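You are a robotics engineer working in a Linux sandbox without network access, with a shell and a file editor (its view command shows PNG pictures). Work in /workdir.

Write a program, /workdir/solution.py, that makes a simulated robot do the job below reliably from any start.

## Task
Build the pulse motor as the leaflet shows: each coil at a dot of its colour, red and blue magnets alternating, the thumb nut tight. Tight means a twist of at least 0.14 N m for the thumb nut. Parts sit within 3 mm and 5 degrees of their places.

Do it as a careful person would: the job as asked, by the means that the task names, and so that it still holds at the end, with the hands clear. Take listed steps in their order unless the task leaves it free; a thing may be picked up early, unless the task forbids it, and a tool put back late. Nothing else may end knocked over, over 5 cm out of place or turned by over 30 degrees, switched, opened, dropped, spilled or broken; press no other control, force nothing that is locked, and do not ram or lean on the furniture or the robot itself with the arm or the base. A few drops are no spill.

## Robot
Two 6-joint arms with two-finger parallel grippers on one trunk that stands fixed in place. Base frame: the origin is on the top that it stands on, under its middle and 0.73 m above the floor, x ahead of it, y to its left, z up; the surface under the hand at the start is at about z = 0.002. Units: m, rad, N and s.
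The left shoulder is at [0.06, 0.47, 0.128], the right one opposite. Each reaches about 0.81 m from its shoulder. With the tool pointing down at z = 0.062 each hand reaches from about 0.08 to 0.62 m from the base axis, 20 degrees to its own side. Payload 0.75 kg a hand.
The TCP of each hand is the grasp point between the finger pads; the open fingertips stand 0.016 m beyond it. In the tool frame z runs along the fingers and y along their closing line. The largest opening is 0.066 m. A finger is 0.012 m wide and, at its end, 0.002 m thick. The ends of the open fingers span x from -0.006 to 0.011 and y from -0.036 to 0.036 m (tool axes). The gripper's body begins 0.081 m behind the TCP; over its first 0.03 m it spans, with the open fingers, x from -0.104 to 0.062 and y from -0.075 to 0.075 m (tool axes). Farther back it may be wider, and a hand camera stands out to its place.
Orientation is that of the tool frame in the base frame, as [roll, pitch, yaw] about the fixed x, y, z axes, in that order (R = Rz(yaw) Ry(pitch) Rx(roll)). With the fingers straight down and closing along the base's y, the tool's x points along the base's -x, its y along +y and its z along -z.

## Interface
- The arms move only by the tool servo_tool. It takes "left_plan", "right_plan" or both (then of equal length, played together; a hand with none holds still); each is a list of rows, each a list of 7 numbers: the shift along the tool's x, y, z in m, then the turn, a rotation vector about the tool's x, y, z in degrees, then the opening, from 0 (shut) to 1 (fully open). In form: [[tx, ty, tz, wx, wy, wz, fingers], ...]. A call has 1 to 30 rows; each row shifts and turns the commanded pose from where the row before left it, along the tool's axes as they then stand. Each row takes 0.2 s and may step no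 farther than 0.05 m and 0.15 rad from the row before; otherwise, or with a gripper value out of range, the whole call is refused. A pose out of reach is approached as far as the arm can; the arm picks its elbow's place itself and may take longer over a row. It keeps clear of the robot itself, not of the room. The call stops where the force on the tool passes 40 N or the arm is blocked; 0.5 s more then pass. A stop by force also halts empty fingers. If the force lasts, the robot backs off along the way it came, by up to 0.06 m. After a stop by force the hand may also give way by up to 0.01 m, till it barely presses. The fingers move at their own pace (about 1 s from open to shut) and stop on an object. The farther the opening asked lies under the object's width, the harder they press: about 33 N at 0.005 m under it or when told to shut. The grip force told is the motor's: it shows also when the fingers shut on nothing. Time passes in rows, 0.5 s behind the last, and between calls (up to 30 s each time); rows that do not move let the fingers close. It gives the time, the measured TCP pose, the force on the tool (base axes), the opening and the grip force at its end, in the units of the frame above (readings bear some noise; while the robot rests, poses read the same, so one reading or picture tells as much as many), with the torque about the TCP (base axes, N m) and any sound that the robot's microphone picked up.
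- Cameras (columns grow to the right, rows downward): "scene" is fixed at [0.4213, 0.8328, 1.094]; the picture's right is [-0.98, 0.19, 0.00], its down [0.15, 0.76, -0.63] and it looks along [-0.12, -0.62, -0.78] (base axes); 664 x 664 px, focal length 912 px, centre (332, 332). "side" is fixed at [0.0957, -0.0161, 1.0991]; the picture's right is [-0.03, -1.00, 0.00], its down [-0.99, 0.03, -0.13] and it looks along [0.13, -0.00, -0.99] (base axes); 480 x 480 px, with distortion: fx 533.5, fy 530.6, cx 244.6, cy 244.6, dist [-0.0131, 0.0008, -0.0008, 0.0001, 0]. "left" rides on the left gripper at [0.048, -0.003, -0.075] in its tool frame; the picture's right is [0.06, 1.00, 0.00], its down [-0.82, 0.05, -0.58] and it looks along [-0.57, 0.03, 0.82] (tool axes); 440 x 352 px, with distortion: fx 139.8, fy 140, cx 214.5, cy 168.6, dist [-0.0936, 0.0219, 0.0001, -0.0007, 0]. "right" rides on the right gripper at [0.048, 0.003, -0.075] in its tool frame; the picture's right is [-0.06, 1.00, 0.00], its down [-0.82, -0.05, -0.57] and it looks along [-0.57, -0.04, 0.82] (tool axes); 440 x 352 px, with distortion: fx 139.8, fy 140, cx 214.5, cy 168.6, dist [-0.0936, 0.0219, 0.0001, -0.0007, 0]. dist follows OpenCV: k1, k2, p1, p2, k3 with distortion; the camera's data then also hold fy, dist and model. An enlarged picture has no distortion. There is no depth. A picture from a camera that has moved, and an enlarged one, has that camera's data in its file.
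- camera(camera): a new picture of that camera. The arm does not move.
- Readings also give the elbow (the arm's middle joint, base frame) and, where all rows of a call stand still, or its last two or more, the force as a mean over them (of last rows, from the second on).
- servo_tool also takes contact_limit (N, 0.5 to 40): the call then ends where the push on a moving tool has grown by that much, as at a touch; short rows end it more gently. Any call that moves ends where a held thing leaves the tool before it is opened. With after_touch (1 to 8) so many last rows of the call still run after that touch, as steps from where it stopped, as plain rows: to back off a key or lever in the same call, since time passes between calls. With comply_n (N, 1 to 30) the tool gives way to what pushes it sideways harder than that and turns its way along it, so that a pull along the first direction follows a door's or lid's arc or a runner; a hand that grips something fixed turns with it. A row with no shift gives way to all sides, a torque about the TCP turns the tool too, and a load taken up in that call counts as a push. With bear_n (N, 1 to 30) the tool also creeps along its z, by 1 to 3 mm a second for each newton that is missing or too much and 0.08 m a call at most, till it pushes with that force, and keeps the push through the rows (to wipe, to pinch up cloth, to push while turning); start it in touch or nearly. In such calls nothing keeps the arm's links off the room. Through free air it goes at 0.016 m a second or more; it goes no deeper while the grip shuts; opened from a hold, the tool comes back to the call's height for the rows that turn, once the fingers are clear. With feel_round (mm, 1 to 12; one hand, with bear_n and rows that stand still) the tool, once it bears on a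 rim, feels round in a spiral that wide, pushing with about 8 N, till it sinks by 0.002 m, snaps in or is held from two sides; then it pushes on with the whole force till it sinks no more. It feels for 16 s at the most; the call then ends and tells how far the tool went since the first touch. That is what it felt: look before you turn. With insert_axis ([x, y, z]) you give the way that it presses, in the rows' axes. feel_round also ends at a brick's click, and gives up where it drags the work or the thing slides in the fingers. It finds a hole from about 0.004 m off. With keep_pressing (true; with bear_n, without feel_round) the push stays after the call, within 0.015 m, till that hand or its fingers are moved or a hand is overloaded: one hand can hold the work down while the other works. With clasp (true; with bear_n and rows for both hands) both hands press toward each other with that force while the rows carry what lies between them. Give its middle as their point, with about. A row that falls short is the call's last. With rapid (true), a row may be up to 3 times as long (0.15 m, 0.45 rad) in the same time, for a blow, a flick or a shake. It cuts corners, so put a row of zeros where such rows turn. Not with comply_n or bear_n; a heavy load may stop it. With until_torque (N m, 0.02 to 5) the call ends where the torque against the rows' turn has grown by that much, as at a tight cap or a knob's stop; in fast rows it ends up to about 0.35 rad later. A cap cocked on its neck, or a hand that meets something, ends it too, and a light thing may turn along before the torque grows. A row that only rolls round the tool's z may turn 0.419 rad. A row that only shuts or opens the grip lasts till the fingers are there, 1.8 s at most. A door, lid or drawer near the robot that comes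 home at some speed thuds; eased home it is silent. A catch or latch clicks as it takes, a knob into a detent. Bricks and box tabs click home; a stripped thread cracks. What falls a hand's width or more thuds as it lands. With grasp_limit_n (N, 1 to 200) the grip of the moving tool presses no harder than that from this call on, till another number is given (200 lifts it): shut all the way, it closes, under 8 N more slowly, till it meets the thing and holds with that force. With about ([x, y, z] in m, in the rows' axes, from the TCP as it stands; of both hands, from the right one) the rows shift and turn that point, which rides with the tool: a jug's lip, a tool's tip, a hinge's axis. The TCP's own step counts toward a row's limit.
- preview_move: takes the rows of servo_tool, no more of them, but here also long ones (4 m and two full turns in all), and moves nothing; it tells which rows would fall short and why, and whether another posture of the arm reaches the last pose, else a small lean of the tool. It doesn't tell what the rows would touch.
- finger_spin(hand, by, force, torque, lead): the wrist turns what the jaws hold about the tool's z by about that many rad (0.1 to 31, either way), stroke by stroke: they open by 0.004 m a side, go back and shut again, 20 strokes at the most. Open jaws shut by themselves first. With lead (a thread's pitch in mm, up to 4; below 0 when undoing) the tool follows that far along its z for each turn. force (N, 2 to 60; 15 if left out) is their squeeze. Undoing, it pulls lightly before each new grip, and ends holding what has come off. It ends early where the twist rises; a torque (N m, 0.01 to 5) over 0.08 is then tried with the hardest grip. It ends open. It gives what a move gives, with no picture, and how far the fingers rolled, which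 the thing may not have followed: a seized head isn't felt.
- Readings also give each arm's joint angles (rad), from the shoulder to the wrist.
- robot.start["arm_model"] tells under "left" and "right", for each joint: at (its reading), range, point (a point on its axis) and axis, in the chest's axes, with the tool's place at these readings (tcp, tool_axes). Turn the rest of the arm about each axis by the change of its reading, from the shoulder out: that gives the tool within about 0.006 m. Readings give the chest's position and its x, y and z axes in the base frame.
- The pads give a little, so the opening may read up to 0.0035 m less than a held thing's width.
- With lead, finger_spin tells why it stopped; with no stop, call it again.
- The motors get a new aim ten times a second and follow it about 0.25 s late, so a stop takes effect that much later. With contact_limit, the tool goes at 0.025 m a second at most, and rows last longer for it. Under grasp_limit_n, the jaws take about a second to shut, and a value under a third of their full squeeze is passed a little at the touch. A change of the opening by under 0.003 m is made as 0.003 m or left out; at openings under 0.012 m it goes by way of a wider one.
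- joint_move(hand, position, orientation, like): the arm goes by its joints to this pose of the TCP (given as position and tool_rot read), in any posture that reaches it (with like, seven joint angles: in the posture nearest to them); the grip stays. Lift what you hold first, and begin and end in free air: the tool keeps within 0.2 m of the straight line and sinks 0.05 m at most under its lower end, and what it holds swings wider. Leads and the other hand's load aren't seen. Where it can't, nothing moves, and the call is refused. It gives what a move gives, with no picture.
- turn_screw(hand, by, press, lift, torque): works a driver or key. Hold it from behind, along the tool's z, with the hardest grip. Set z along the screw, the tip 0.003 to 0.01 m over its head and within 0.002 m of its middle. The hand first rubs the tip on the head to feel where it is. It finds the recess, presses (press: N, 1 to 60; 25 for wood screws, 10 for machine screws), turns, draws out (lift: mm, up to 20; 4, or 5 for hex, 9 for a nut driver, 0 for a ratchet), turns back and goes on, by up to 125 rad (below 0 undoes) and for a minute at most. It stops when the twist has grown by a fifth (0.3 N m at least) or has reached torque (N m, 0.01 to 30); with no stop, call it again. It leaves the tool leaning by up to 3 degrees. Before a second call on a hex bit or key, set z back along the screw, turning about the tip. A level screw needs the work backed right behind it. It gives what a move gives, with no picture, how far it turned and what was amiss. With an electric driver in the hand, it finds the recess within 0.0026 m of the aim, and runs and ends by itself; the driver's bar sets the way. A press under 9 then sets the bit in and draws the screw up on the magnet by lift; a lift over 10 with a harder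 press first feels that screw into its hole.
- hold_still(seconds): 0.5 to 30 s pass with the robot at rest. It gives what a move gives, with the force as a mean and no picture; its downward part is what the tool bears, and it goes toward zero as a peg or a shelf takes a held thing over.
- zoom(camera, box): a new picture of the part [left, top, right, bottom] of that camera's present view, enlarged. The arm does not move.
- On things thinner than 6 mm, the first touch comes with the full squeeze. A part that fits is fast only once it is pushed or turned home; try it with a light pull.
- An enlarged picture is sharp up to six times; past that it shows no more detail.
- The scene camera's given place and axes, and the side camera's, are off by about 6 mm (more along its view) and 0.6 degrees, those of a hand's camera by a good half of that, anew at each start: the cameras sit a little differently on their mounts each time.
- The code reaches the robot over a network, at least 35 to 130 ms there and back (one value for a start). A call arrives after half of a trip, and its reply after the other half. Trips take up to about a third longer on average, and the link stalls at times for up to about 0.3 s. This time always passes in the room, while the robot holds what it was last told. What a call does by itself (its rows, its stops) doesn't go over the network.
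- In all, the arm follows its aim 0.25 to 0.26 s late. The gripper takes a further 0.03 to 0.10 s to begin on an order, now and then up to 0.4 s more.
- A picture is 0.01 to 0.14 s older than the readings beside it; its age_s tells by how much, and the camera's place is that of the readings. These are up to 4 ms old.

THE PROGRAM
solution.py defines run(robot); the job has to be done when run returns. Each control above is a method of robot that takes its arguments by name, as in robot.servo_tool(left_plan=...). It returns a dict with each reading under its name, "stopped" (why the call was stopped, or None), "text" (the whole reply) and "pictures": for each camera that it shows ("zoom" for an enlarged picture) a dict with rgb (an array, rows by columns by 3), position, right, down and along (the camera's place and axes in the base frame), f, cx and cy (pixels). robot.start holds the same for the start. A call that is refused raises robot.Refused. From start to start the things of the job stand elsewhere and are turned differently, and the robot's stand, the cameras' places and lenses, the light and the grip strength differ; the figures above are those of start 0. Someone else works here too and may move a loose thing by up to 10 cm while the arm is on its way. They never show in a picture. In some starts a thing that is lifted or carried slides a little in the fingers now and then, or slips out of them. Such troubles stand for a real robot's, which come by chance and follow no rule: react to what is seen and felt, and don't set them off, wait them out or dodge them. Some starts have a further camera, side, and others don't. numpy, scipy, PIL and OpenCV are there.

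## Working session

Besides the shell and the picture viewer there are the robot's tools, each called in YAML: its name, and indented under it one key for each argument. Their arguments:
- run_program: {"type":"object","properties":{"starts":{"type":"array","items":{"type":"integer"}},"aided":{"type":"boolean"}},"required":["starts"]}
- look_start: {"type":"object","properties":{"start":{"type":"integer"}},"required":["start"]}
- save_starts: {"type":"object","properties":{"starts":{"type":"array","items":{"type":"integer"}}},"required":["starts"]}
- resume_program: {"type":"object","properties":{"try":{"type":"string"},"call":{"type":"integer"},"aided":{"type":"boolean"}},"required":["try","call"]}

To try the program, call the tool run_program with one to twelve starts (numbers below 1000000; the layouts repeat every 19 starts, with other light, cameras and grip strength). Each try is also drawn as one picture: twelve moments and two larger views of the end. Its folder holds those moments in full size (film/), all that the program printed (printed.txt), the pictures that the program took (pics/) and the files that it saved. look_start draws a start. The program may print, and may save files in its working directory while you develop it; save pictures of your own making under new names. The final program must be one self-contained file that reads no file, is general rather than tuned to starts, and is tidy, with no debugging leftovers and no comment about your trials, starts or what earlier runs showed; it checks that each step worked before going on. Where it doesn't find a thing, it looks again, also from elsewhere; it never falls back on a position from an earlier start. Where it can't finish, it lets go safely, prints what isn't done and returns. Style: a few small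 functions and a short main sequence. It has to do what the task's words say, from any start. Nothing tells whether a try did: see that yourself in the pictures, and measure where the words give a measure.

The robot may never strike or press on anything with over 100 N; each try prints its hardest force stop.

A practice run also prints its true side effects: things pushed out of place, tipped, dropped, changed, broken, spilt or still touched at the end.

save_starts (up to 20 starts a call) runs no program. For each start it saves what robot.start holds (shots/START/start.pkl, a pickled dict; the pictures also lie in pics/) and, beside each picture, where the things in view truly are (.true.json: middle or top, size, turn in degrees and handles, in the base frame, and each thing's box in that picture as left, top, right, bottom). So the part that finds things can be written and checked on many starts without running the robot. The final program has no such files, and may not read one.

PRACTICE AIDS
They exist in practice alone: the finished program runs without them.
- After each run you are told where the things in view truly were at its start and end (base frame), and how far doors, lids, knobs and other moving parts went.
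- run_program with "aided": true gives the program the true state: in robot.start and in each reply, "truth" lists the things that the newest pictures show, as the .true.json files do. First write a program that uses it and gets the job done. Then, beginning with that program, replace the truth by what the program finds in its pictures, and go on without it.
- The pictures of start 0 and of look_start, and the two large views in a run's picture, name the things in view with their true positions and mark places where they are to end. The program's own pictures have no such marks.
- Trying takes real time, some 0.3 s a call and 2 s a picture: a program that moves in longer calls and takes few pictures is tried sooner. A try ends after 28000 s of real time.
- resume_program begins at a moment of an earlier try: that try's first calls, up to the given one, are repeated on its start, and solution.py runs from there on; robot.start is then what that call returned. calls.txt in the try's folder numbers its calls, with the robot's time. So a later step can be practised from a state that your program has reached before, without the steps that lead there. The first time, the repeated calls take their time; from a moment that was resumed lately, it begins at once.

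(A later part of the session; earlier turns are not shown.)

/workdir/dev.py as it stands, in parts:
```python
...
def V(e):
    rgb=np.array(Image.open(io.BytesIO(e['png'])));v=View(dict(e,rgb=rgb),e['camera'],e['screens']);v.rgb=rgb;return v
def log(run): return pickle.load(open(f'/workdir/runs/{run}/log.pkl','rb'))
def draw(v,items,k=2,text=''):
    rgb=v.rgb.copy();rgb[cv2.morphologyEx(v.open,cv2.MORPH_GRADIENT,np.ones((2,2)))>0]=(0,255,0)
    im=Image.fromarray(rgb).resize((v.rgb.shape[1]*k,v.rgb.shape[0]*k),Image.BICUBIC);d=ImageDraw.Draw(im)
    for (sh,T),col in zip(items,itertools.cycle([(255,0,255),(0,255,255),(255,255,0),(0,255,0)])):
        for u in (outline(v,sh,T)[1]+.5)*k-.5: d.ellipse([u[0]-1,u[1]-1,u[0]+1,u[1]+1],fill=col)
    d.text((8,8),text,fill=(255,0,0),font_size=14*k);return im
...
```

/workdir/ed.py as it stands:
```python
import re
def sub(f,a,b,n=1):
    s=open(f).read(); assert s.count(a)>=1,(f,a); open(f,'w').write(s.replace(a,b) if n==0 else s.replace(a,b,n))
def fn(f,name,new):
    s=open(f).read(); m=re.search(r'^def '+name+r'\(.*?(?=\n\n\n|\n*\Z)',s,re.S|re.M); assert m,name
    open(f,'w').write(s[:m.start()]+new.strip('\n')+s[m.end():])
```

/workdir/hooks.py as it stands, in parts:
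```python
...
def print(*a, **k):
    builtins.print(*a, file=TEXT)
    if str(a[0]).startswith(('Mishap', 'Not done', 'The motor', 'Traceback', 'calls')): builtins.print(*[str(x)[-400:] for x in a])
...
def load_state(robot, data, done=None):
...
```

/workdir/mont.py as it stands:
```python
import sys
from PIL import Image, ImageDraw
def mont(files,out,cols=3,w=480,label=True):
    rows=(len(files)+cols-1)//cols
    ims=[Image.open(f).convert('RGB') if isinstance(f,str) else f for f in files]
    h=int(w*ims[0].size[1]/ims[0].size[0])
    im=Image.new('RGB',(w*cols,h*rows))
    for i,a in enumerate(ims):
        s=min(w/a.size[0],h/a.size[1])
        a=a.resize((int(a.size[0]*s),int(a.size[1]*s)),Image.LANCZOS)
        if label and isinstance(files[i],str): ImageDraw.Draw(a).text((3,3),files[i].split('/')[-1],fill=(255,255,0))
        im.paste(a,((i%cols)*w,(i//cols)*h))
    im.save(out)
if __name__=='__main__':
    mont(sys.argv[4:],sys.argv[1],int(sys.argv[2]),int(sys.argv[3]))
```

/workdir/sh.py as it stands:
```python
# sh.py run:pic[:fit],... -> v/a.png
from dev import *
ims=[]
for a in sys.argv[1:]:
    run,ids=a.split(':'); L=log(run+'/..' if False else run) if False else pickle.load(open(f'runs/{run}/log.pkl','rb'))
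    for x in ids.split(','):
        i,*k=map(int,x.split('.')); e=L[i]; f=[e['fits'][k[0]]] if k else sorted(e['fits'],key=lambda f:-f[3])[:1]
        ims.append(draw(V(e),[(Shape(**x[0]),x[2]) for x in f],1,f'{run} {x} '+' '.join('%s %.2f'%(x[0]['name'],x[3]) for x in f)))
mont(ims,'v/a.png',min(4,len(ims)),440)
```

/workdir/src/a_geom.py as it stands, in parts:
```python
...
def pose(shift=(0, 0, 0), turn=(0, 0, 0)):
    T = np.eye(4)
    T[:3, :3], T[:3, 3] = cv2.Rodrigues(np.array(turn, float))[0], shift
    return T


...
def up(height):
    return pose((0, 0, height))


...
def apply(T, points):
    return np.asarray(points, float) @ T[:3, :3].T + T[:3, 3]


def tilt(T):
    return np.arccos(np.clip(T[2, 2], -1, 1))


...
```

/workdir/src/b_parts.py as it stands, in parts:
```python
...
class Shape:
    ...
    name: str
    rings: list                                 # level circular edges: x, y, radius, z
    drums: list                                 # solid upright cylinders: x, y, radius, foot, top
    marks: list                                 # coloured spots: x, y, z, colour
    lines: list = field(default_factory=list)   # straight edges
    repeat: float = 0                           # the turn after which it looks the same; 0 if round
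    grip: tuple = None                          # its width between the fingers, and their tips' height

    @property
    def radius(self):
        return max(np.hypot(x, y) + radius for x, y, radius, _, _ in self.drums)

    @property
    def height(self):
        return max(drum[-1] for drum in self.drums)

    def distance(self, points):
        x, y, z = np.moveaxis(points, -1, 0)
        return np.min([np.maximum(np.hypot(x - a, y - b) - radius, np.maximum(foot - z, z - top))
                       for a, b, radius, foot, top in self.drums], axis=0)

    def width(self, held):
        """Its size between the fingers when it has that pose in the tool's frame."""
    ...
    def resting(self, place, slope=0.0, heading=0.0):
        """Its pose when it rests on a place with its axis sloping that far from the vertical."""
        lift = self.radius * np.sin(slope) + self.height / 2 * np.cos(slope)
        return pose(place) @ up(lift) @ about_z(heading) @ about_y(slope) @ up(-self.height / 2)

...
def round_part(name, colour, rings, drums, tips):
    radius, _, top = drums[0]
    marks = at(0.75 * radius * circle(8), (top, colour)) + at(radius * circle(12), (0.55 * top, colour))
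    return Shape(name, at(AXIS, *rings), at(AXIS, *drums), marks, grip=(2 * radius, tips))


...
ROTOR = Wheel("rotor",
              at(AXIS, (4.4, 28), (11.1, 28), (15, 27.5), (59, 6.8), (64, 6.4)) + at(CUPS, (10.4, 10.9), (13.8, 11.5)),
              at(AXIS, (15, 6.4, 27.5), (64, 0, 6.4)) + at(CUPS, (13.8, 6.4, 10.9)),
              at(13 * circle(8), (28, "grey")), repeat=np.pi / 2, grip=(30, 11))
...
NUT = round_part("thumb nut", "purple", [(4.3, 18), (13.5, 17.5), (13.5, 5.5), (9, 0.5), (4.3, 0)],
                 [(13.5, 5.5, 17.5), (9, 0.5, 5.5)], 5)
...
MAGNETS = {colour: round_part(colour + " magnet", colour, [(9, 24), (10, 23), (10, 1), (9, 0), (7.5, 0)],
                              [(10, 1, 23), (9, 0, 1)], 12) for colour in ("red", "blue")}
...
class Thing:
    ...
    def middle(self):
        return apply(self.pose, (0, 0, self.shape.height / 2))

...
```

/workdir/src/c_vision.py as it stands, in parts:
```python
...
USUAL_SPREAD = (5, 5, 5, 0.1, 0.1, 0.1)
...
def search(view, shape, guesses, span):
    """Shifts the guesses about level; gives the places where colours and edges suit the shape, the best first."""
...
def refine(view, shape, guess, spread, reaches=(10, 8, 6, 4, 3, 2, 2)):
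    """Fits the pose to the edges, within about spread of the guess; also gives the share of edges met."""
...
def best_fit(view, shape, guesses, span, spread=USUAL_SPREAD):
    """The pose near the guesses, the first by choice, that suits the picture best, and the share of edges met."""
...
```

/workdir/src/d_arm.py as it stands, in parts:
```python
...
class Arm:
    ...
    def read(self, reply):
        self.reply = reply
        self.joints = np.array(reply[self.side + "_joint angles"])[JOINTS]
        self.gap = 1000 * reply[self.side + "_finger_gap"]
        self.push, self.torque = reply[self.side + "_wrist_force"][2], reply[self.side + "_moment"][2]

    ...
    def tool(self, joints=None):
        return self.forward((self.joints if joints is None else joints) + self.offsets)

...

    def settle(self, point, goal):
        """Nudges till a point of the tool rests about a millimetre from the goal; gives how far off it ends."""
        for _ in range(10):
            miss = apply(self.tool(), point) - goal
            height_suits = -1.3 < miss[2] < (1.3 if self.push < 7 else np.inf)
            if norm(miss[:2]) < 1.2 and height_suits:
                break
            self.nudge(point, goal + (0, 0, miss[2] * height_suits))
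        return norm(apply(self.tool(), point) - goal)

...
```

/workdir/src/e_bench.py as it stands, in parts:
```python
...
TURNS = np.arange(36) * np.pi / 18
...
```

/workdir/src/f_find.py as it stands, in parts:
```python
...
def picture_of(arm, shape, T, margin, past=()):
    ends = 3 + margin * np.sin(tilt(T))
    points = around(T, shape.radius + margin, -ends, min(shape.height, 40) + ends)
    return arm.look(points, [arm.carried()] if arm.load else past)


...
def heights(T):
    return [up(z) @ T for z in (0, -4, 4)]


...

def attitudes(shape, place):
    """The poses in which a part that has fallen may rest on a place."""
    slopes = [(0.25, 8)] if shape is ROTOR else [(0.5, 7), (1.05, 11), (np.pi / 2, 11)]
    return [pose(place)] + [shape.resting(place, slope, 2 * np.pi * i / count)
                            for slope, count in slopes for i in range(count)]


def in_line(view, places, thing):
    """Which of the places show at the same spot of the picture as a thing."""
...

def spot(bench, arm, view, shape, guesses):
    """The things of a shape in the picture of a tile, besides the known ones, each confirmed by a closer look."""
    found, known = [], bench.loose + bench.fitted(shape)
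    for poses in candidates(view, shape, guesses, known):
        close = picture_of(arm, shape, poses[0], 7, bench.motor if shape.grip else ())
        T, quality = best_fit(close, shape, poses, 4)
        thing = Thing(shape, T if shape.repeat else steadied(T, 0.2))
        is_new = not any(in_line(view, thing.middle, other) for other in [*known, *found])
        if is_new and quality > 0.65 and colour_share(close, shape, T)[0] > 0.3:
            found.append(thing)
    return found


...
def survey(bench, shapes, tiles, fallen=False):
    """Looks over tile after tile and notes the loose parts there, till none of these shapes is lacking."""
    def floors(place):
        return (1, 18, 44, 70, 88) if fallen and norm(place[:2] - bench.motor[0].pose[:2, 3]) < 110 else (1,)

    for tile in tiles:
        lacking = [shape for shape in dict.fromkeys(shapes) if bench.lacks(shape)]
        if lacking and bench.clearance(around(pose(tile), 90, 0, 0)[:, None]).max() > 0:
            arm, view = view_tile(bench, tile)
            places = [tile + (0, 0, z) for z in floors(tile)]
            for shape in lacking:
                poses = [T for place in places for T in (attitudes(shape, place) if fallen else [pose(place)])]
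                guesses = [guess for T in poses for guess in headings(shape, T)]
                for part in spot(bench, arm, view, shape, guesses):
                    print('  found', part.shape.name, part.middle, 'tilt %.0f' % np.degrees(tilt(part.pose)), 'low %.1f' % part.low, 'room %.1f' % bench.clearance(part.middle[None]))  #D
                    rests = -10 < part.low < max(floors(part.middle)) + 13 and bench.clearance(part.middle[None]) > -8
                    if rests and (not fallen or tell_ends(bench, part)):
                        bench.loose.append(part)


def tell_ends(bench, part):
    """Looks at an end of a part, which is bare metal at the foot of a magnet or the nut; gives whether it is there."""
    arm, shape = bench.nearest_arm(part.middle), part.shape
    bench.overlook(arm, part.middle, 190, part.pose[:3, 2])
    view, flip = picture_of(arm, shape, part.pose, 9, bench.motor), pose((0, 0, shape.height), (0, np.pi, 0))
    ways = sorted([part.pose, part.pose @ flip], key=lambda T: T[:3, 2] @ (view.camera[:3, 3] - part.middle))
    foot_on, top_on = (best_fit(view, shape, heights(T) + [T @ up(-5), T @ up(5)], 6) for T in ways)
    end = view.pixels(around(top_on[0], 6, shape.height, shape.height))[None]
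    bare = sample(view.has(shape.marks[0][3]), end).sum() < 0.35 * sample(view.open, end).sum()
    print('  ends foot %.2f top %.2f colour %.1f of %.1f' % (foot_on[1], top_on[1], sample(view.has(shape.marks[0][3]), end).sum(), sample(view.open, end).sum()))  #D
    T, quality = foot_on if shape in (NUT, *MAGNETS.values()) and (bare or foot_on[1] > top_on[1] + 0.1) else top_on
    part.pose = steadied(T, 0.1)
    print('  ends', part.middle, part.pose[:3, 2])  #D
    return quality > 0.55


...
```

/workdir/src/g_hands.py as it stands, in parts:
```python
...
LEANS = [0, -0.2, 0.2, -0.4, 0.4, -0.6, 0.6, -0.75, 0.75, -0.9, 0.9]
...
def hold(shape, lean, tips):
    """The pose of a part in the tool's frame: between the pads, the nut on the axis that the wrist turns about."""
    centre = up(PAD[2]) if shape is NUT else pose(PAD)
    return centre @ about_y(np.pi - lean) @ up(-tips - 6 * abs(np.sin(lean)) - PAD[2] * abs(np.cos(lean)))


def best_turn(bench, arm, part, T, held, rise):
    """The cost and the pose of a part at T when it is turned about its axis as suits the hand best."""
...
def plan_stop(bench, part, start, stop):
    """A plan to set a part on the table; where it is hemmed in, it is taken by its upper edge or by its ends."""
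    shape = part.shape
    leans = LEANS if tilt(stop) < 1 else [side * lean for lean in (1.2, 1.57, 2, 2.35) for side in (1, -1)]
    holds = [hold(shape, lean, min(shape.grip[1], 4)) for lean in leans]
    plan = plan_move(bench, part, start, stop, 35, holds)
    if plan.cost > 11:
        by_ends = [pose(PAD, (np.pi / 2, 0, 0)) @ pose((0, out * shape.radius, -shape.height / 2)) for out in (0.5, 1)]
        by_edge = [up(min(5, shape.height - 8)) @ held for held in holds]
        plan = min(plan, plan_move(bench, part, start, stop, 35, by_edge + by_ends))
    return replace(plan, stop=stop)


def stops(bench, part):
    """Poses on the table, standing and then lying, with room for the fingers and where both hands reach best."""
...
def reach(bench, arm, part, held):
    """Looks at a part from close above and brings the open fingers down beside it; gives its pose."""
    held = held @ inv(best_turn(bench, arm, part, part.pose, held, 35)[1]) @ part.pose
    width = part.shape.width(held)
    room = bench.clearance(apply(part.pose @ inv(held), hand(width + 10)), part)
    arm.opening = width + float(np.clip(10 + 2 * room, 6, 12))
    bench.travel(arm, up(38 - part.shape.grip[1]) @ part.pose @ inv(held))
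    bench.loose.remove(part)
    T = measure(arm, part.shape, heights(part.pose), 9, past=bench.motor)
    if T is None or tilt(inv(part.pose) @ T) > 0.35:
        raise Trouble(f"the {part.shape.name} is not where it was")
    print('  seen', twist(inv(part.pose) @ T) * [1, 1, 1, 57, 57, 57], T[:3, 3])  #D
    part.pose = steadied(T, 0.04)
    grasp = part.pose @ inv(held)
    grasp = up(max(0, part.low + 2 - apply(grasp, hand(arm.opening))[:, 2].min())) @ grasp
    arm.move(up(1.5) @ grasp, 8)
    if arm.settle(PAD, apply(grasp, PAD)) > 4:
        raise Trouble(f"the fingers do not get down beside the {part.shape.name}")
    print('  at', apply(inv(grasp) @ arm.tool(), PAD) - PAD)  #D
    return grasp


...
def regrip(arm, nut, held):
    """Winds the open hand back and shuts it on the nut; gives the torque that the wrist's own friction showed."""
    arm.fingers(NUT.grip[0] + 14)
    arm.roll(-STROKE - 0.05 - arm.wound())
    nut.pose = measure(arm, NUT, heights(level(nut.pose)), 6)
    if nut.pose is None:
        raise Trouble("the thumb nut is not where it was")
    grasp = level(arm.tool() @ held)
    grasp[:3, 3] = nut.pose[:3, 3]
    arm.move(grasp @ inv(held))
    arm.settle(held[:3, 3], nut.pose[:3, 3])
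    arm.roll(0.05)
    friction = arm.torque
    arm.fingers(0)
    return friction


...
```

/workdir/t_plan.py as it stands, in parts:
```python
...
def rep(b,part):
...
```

resume_program:
  try: "016_start1"
  call: 560
  aided: true

```text
start 1: the program ran to its end; ended at 1239 s after 233 calls; force stops 0; side effects: none; picture: runs/019_start1/film.png
truly, at the start (base frame, m): stator base middle [0.372, -0.061, 0.047], turned 178.0 degrees; yellow stator coil middle [0.214, 0.046, 0.013], turned 81.0 degrees; green stator coil middle [0.309, 0.25, 0.013], turned -124.0 degrees; white stator coil middle [0.411, 0.099, 0.013], turned -142.0 degrees; yellow stator coil middle [0.386, 0.224, 0.013], turned 117.0 degrees; green stator coil middle [0.245, 0.206, 0.013], turned 95.0 degrees; white stator coil middle [0.293, 0.114, 0.013], turned -103.0 degrees; brass spacer middle [0.132, 0.222, 0.013], turned -69.0 degrees; magnet rotor middle [0.251, -0.296, 0.016], turned 22.0 degrees; red magnet plug middle [0.116, -0.007, 0.012], turned 79.0 degrees; blue magnet plug middle [0.029, -0.141, 0.012], turned -56.0 degrees; red magnet plug middle [0.242, -0.126, 0.014], turned -134.0 degrees; blue magnet plug middle [0.152, -0.088, 0.013], turned 26.0 degrees; thrust collar middle [0.17, 0.292, 0.007], turned 74.0 degrees; thumb nut middle [0.408, 0.316, 0.011], turned 148.0 degrees; leaflet middle [0.569, 0.01, 0.133], turned -90.0 degrees
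truly, at the end (base frame, m): stator base middle [0.372, -0.061, 0.047], turned 178.0 degrees; yellow stator coil middle [0.323, -0.066, 0.029], turned 39.0 degrees; green stator coil middle [0.346, -0.109, 0.029], turned -15.0 degrees; white stator coil middle [0.35, -0.026, 0.029], turned -144.0 degrees; yellow stator coil middle [0.42, -0.071, 0.029], turned 173.0 degrees; green stator coil middle [0.398, -0.028, 0.029], turned 123.0 degrees; white stator coil middle [0.394, -0.111, 0.029], turned 111.0 degrees; brass spacer middle [0.372, -0.069, 0.031], turned -1.0 degrees; magnet rotor middle [0.372, -0.069, 0.058], turned 29.0 degrees; red magnet plug middle [0.33, -0.092, 0.059], turned 80.0 degrees; blue magnet plug middle [0.396, -0.111, 0.059], turned -97.0 degrees; red magnet plug middle [0.414, -0.046, 0.059], turned -142.0 degrees; blue magnet plug middle [0.348, -0.027, 0.059], turned 17.0 degrees; thrust collar middle [0.372, -0.068, 0.077], turned -141.0 degrees; thumb nut middle [0.374, -0.024, 0.051], turned 102.0 degrees; red bus bar middle [0.19, 0.52, 0.016], turned -89.0 degrees
Mishap: no thumb nut is to be seen where a hand can get at it.
Mishap: no thumb nut is to be seen where a hand can get at it.
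Mishap: no thumb nut is to be seen where a hand can get at it.
ch, advance))
                            ~~~~~~~^^^^^^^^^^^^^^^^
  File "solution.py", line 1233, in persist
    if step(bench):
       ~~~~^^^^^^^
  File "solution.py", line 1181, in advance
    hunt(bench, seat.shape)
    ~~~~^^^^^^^^^^^^^^^^^^^
  File "solution.py", line 1332, in hunt
    if n[0] > 3: raise SystemError('enough')
                 ^^^^^^^^^^^^^^^^^^^^^^^^^^^
SystemError: enough

calls 233 pics 108 sim t 1239.2 real 455 in calls 383
```

```bash
cd /workdir; head -12 runs/018_start4/log.txt | cut -c1-120; grep -E "found|ends|Mishap|q 0\.[6-9]|q 0.5[5-9]" runs/019_start1/log.txt | cut -c1-120; cat > x.py <<'E'
from t_plan import *
b=load_state(None,open('runs/016_start4/t487.pkl','rb').read()); part=Thing(NUT,pose((337,152,20),(0,np.pi,0))); b.loose.append(part); seat=b.to_do[0]
for stop in [s for s in stops(b,part) if tilt(s)>1][:8]:
    upright=pose((*Thing(NUT,stop).middle[:2],1))
    print(stop[:3,3],stop[:3,2],plan_stop(b,part,part.pose,stop).cost,plan_stop(b,part,stop,upright).cost)
E
python3 x.py
```

```text
   [pic 0 rotor q 0.79 c 0.90]
  host [ 0.56 -0.73  0.48  0.1  -0.32  0.07] [347.01 -56.31  44.47]
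   [pic 2 thumb nut q 0.75 c 0.74]
  found thumb nut [335.7  149.95   8.24] tilt 0 low -0.5 room 119.2
   [pic 3 thumb nut q 0.86 c 0.97]
   [pic 3 thumb nut q 0.68 c 0.93]
  ends foot 0.86 top 0.68 colour 0.0 of 32.0
  ends [336.75 151.13  12.05] [-0.  0. -1.]
Mishap: no thumb nut is to be seen where a hand can get at it.
   at call 11
STATE t12 12 732.9
   [pic 4 rotor q 0.82 c 0.89]
   [pic 0 rotor q 0.81 c 0.95]
   [pic 2 thumb nut q 0.57 c 0.89]
   [pic 4 thumb nut q 0.72 c 1.00]
   [pic 5 thumb nut q 0.55 c 0.73]
  found thumb nut [355.32 -21.57  80.65] tilt 89 low 67.1 room 12.2
  ends foot 0.24 top 0.24 colour 0.0 of 32.0
  ends [353.52 -20.79  76.37] [-0.38  0.92 -0.11]
   [pic 8 thumb nut q 0.66 c 0.88]
  found thumb nut [370.1  -19.72  -0.87] tilt 85 low -15.0 room 4.1
Mishap: no thumb nut is to be seen where a hand can get at it.
   [pic 36 rotor q 0.82 c 1.00]
   [pic 48 thumb nut q 0.56 c 1.00]
Mishap: no thumb nut is to be seen where a hand can get at it.
   [pic 69 rotor q 0.79 c 0.96]
   [pic 76 thumb nut q 0.58 c 0.20]
   [pic 80 thumb nut q 0.62 c 0.86]
   [pic 82 thumb nut q 0.67 c 1.00]
  found thumb nut [355.45 -17.55  71.66] tilt 96 low 57.4 room 3.1
  ends foot 0.33 top 0.36 colour 0.8 of 32.0
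  ends [356.62 -19.    77.96] [-0.35  0.93  0.12]
   [pic 88 thumb nut q 0.58 c 1.00]
   [pic 89 thumb nut q 0.56 c 0.33]
Mishap: no thumb nut is to be seen where a hand can get at it.
[201.25   0.    14.5 ] [1. 0. 0.] inf 25.62616984044327
[205.62  -7.58  14.5 ] [0.5  0.87 0.  ] inf 4.144509482796868
[214.38  -7.58  14.5 ] [-0.5   0.87  0.  ] inf 4.730585880998671
[218.75  -0.    14.5 ] [-1.  0.  0.] inf inf
[214.38   7.58  14.5 ] [-0.5  -0.87  0.  ] inf 4.678740229649248
[205.62   7.58  14.5 ] [ 0.5  -0.87  0.  ] inf 5.788233072913857
[201.25  30.    14.5 ] [1. 0. 0.] inf 5.470591677352893
[205.62  22.42  14.5 ] [0.5  0.87 0.  ] inf 4.143564856462182
```

```bash
cd /workdir; cat >> x.py <<'E'
stop=[s for s in stops(b,part) if tilt(s)>1][1]
for lean in (2,2.35,-2.35):
  for a in b.arms: print(lean,a.side,best_turn(b,a,part,part.pose,hold(NUT,lean,4),35)[0],[round(best_turn(b,a,part,NUT.resting((210,0,1),np.pi/2,h),hold(NUT,lean,4),35)[0],1) for h in TURNS[::3]])
for a in b.arms:
  for lean in (.9,-.9): print(lean,a.side,[round(best_turn(b,a,part,NUT.resting((210,0,1),np.pi/2,h),hold(NUT,lean,4),35)[0],1) for h in TURNS[::3]])
E
python3 x.py | tail -10 | sed 's/np.float64//g'; python3 sh.py 019_start1:2,4,8,82
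```

```text
2 left inf [(2.1), (0.7), (0.6), (0.7), (1.1), (8.1), (16.5), (0.6), (0.5), (0.5), (0.8), (0.7)]
2 right inf [(2.0), (0.6), (0.6), (0.6), (0.7), (8.1), (16.4), (0.5), (0.6), (0.6), (0.5), (0.5)]
2.35 left 0.6851062644105506 [inf, inf, inf, inf, inf, inf, inf, inf, inf, inf, inf, inf]
2.35 right 0.7278303443578626 [inf, inf, inf, inf, inf, inf, inf, inf, inf, inf, inf, inf]
-2.35 left inf [(2.0), (0.7), (1.4), inf, inf, (8.7), (20.6), (1.6), (0.9), (1.2), (1.4), (0.7)]
-2.35 right inf [(2.1), (0.8), (1.5), (17.7), (20.2), (2.3), (20.5), (inf), inf, inf, (1.5), (0.8)]
0.9 left [(5.3), (1.4), (0.8), (1.0), (1.2), (0.6), (0.9), (0.6), (1.0), inf, inf, (inf)]
-0.9 left [(22.1), (1.1), (0.7), (0.9), (1.4), (0.8), (inf), (0.8), (1.2), inf, inf, (inf)]
0.9 right [(5.4), (inf), inf, inf, (1.2), (0.7), (0.9), (0.7), (1.3), (19.6), (2.9), (4.8)]
-0.9 right [(22.3), (12.1), inf, inf, (1.1), (0.7), (inf), (0.7), (1.3), (19.6), (2.1), (inf)]
```

View /workdir/v/a.png

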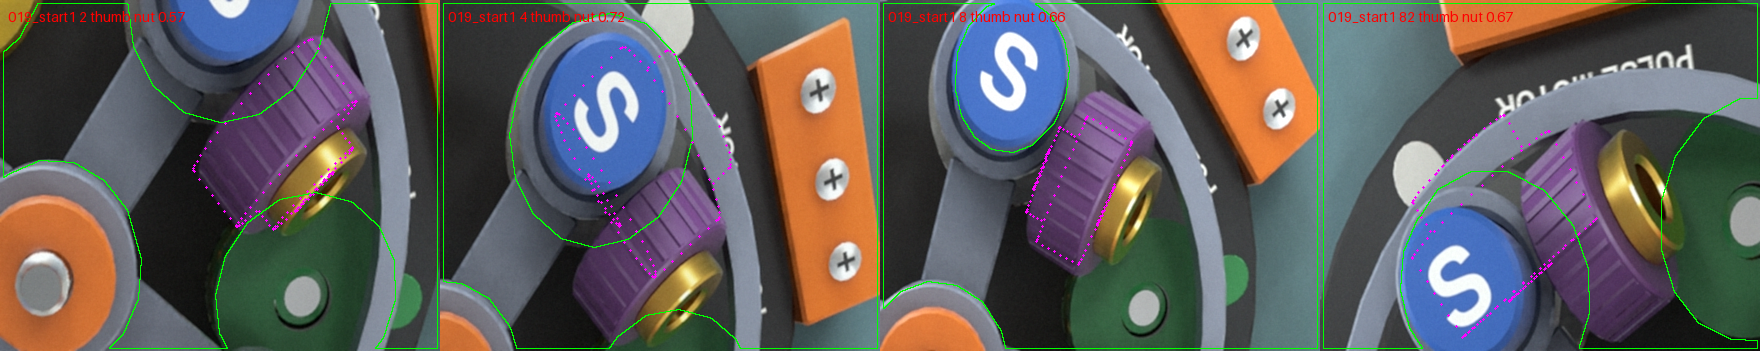

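```bash
cd /workdir && python3 - <<'E'
from ed import *
B,C,D,E_,F,G,H=['src/'+x+'.py' for x in 'b_parts c_vision d_arm e_bench f_find g_hands h_main'.split()]
sub(B,'''    def distance(self, points):
        x, y, z = np.moveaxis(points, -1, 0)
        return np.min(''','''    @property
    def flip(self):
        return pose((0, 0, self.height), (0, np.pi, 0))

    def distance(self, points):
        x, y, z = np.moveaxis(points, -1, 0)
        return np.min(''')
sub(F,'''    view, flip = picture_of(arm, shape, part.pose, 9, bench.motor), pose((0, 0, shape.height), (0, np.pi, 0))
    ways = sorted([part.pose, part.pose @ flip],''','''    view = picture_of(arm, shape, part.pose, 9, bench.motor)
    ways = sorted([part.pose, part.pose @ shape.flip],''')
sub(G,'''    leans = LEANS if tilt(stop) < 1 else [side * lean for lean in (1.2, 1.57, 2, 2.35) for side in (1, -1)]
    holds = [hold(shape, lean, min(shape.grip[1], 4)) for lean in leans]
''','''    leans = LEANS if tilt(stop) < 1 else [side * lean for lean in (0.7, 0.9, 1.2, 1.57) for side in (1, -1)]
    holds = [hold(shape, lean, min(shape.grip[1], 4)) for lean in leans]
    holds += [held @ shape.flip for held in holds if tilt(stop) > 1]
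''')
fn(F,'attitudes','''
def attitudes(shape, place):
    """The poses in which a part that has fallen may rest on a place."""
    slopes = [0.25] if shape is ROTOR else np.pi / 6 * np.arange(1, 7 if shape is NUT else 4)
    counts = [1 + 2 * int(3 + 4.5 * np.sin(slope)) for slope in slopes]
    return [pose(place)] + [shape.resting(place, slope, 2 * np.pi * i / count)
                            for slope, count in zip(slopes, counts) for i in range(count)]
''')
E
cat > x.py <<'E'
from t_plan import *
for sh in (NUT,MAGNETS['blue']):
    b=load_state(None,open('runs/016_start4/'+('t487' if sh is NUT else 's11')+'.pkl','rb').read()); part=Thing(sh,pose((337,152,2))@sh.flip); b.loose.append(part); print(sh.name); rep(b,part)
ims=[]
for run,ids in (('019_start1',(2,4,8,82)),('016_start1',(183,187,191,193))):
    L=log(run); sh=NUT
    for i in ids:
        v=V(L[i]); eye=v.camera[:3,3]; ray=np.array([373,-22,51])-eye; G=[]
        for z in (1,18,44,70):
            for T in attitudes(sh,(0,0,z)):
                mid=Thing(sh,T).middle; p=eye+ray*(mid[2]-eye[2])/ray[2]; G.append(pose(p-mid)@T)
        G=search(v,sh,G,5)[:12]; T,q=best_fit(v,sh,G,4); print(i,Thing(sh,T).middle,T[:3,2],round(q,2)); ims.append(draw(v,[(sh,T)],1,f'{i} {q:.2f}'))
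        if i==187: T0=T
mont(ims,'v/a.png',4,330)
b=load_state(None,open('runs/016_start1/t560.pkl','rb').read()); part=Thing(NUT,T0); b.loose.append(part); rep(b,part)
E
python3 x.py
```

```text
thumb nut
    cost 15.8 left lean 128 sides mid in tool [ 3.86  0.   11.06] tool z [ 0.27  0.74 -0.62] room 14.2 (array([214.38,   7.58,  14.5 ]), array([-0.5 , -0.87,  0.  ])) t 2.4
    cost 5.8 left lean 52 sides mid in tool [ 3.86  0.   11.06] tool z [ 0.43  0.47 -0.77] room 25.8 (array([210.,  30.,   1.]), array([0., 0., 1.])) t 2.9
    cost 1.1 right lean 0 sides mid in tool [-0.    0.   12.25] tool z [-0. -0. -1.] room 28.4 None t 3.0
blue magnet
    cost 16.1 left lean 128 sides mid in tool [4.2  0.   9.35] tool z [ 0.74  0.27 -0.62] room 47.6 (array([204.25,  -9.96,  11.  ]), array([0.5 , 0.87, 0.  ])) t 2.5
    cost 4.5 left lean 43 sides mid in tool [-4.62  0.   15.64] tool z [-0.37 -0.63 -0.68] room 24.0 None t 2.6
2 [372.44 -22.9   57.51] [-0.9  -0.3  -0.31] 0.65
4 [374.03 -18.67  34.14] [-0.87 -0.29 -0.39] 0.64
8 [369.51 -17.4   -4.02] [0.93 0.36 0.08] 0.62
82 [373.6  -21.25  56.17] [-0.89 -0.32 -0.33] 0.64
183 [373.37 -22.21  53.99] [-0.88 -0.3  -0.37] 0.68
187 [373.3  -22.81  58.89] [-0.9  -0.29 -0.32] 0.62
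191 [372.95 -21.75  53.58] [-0.89 -0.3  -0.34] 0.55
193 [374.2  -23.8   55.66] [-0.9  -0.32 -0.31] 0.62
    cost 10.3 right lean 52 sides mid in tool [ 3.86  0.   16.06] tool z [ 0.84  0.11 -0.53] room 0.0 (array([210.,  30.,   1.]), array([0., 0., 1.])) t 1.0
    cost 1.0 right lean 0 sides mid in tool [-0.    0.   12.25] tool z [-0. -0. -1.] room 53.3 None t 1.1
```

```bash
cd /workdir && cat > x.py <<'E'
from dev import *
L=log('016_start4'); flip=pose((0,0,23),(0,np.pi,0))
S=[(V(L[i]),max(L[i]['fits'],key=lambda f:f[3])[2]@flip) for i in (174,175,176)]
a=np.array([-.89,-.3,-.34]); T0=NUT.resting((0,0,0),np.arccos(a[2]),np.arctan2(a[1],a[0])); T0=pose(np.array([373.2,-22,54])-Thing(NUT,T0).middle)@T0
L1=log('016_start1'); S+=[(V(L1[i]),best_fit(V(L1[i]),NUT,[T0],3)[0]) for i in (183,187,191,193)]
L7=log('016_start7'); S+=[(V(L7[i]),max(L7[i]['fits'],key=lambda f:f[3])[2]) for i in (278,279,280)]
U=[(V(e),e['fits'][0][2]) for r in ('014_start9','014_start12','016_start8') for e in [e for e in log(r) if e['fits'] and e['fits'][0][0]['name']=='thumb nut' and e['fits'][0][3]>.6][:12:2]]
def nut(rt,zt,rs,zs,rd): return round_part("thumb nut","purple",[(4.3,18),(rt,zt),(rs,zs),(9,.5),(4.3,0)],[(rd,zs,zt),(9,.5,zs)],5)
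def score(p,S=S): 
    sh=nut(*p); return np.array([max(refine(v,sh,up(z)@T,USUAL_SPREAD)[1] for z in(0,-2,2)) for v,T in S])
for p in [(13.5,17.5,13.5,5.5,13.5),(13,18,13,6,13),(13,17.5,13,6,13),(13.2,17.5,13.2,6,13.2),(13.5,17.5,13.5,6,13.5),(13.5,17.5,13.5,5,13.5),(13.5,18,13.5,5,13.5),(13.5,17.5,13.5,4.5,13.5),(13.7,17.5,13.7,4.5,13.7),(13.5,17.5,13.5,4,13.5)]:
    print(p,score(p),score(p,U).mean().round(2))
E
python3 x.py
```

```text
(13.5, 17.5, 13.5, 5.5, 13.5) [0.86 0.77 0.68 0.69 0.62 0.52 0.65 0.86 0.76 0.66] 0.81
(13, 18, 13, 6, 13) [0.75 0.59 0.51 0.56 0.55 0.44 0.58 0.79 0.71 0.68] 0.69
(13, 17.5, 13, 6, 13) [0.75 0.59 0.52 0.53 0.61 0.39 0.64 0.66 0.73 0.62] 0.66
(13.2, 17.5, 13.2, 6, 13.2) [0.73 0.64 0.56 0.57 0.63 0.44 0.64 0.72 0.7  0.55] 0.75
(13.5, 17.5, 13.5, 6, 13.5) [0.79 0.71 0.61 0.53 0.62 0.45 0.68 0.83 0.65 0.6 ] 0.81
(13.5, 17.5, 13.5, 5, 13.5) [0.85 0.81 0.61 0.49 0.57 0.38 0.68 0.76 0.78 0.68] 0.81
(13.5, 18, 13.5, 5, 13.5) [0.86 0.83 0.6  0.55 0.59 0.41 0.64 0.9  0.73 0.76] 0.74
(13.5, 17.5, 13.5, 4.5, 13.5) [0.83 0.72 0.69 0.7  0.53 0.39 0.68 0.75 0.69 0.54] 0.8
(13.7, 17.5, 13.7, 4.5, 13.7) [0.91 0.7  0.6  0.71 0.53 0.39 0.7  0.77 0.7  0.51] 0.81
(13.5, 17.5, 13.5, 4, 13.5) [0.87 0.72 0.72 0.51 0.56 0.37 0.51 0.77 0.63 0.45] 0.78
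```

```bash
cd /workdir && python3 - <<'E'
from ed import *
B,C,D,E_,F,G,H=['src/'+x+'.py' for x in 'b_parts c_vision d_arm e_bench f_find g_hands h_main'.split()]
sub(F,'def spot(bench, arm, view, shape, guesses):','def spot(bench, arm, view, shape, guesses, least=0.65):')
sub(F,'is_new and quality > 0.65','is_new and quality > least')
sub(F,'for part in spot(bench, arm, view, shape, guesses):','for part in spot(bench, arm, view, shape, guesses, 0.58 if fallen else 0.65):')
sub(F,'return quality > 0.55','return quality > 0.52')
sub(G,'heights(part.pose), 9, past=bench.motor)','heights(part.pose), 9, least=0.55, past=bench.motor)')
sub(D,'''    def settle(self, point, goal):
        """Nudges till a point of the tool rests about a millimetre from the goal; gives how far off it ends."""''','''    def settle(self, point, goal, within=1.2):
        """Nudges till a point of the tool rests that near the goal; gives how far off it ends."""''')
sub(D,'if norm(miss[:2]) < 1.2 and','if norm(miss[:2]) < within and')
sub(G,'''    arm.settle(held[:3, 3], nut.pose[:3, 3])
''','''    arm.settle(held[:3, 3], nut.pose[:3, 3], 0.7)
    print('  grip off', apply(inv(arm.tool()), nut.pose[:3, 3]) - held[:3, 3], [(t['centre'][:2], t.get('turn_deg', t.get('yaw'))) for t in arm.robot.__dict__.get('truth', []) if t['name'] == 'stator base'])  #D
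''')
E
python3 - <<'E'
import json
d=json.load(open('/workdir/shots/2/pics/000_scene.true.json')); print((d if isinstance(d,list) else d['things'])[0])
E
grep -h FOUND runs/016*/log.txt | grep leaflet | cut -c1-70 | paste - -; grep -h "leaflet q" runs/016*/log.txt | awk '{printf "%s ", $5}'
```

```text
{'name': 'stator base', 'centre': [0.336, -0.076, 0.047], 'size': [0.158, 0.173, 0.089], 'yaw': -84.0, 'tilt': 0, 'foot_top_z': [0.002, 0.091], 'box': [264, 286, 411, 406]}
FOUND leaflet [529.49 655.18  -0.04] [ 0. -0. -2.]	FOUND leaflet [522.11   0.31   3.17] [ 0. -1. -1.]
FOUND leaflet [467.52 664.19  -0.02] [ 0. -0.  1.]	FOUND leaflet [471.93  13.82   4.09] [ 0. -1.  1.]
FOUND leaflet [469.87 614.87   0.13] [ 0. -0.  0.]	FOUND leaflet [495.14 -55.18   3.48] [ 0. -1.  1.]
FOUND leaflet [482.26 604.97  -0.29] [-0.  0. -0.]	FOUND leaflet [478.85 -31.59   0.04] [-0. -0. -0.]
FOUND leaflet [527.38 596.71   0.14] [-0.  0.  0.]	FOUND leaflet [537.4  -46.2    0.14] [-0. -0.  0.]
FOUND leaflet [530.14 657.94  -0.03] [-0. -0. -0.]	FOUND leaflet [530.14 -55.32   3.34] [ 0. -1. -2.]
FOUND leaflet [658.09 445.36  -0.04] [-0. -0. -1.]	FOUND leaflet [482.7  -55.26   2.99] [ 0. -1.  0.]
FOUND leaflet [524.34 654.22   0.36] [ 0. -0. -0.]	FOUND leaflet [516.98   7.08   3.02] [ 0. -1. -0.]
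FOUND leaflet [517.55 593.55  -0.01] [-0.  0.  1.]	FOUND leaflet [530.52  14.91   3.38] [ 0. -1.  1.]
FOUND leaflet [531.72 652.38   0.  ] [-0.  0.  1.]	FOUND leaflet [529.37  -6.95   1.87] [ 0. -0. -1.]
0.95 1.00 0.90 0.99 0.89 1.00 0.88 0.83 0.97 0.88 0.94 1.00 0.72 1.00 0.81 0.87 0.97 1.00 0.88 1.00 
```

```bash
cd /workdir && grep "leaflet q" runs/016_start{4,5,14}/log.txt; python3 sh.py 016_start4:$(grep "leaflet q" runs/016_start4/log.txt | awk '{print $2}' | paste -sd,) 016_start5:$(grep "leaflet q" runs/016_start5/log.txt | awk '{print $2}' | paste -sd,)
```

```text
runs/016_start4/log.txt:   [pic 18 leaflet q 0.72 c 0.95]
runs/016_start4/log.txt:   [pic 19 leaflet q 1.00 c 1.00]
runs/016_start5/log.txt:   [pic 19 leaflet q 0.81 c 1.00]
runs/016_start5/log.txt:   [pic 20 leaflet q 0.87 c 1.00]
runs/016_start14/log.txt:   [pic 16 leaflet q 0.88 c 1.00]
runs/016_start14/log.txt:   [pic 17 leaflet q 0.83 c 1.00]
```

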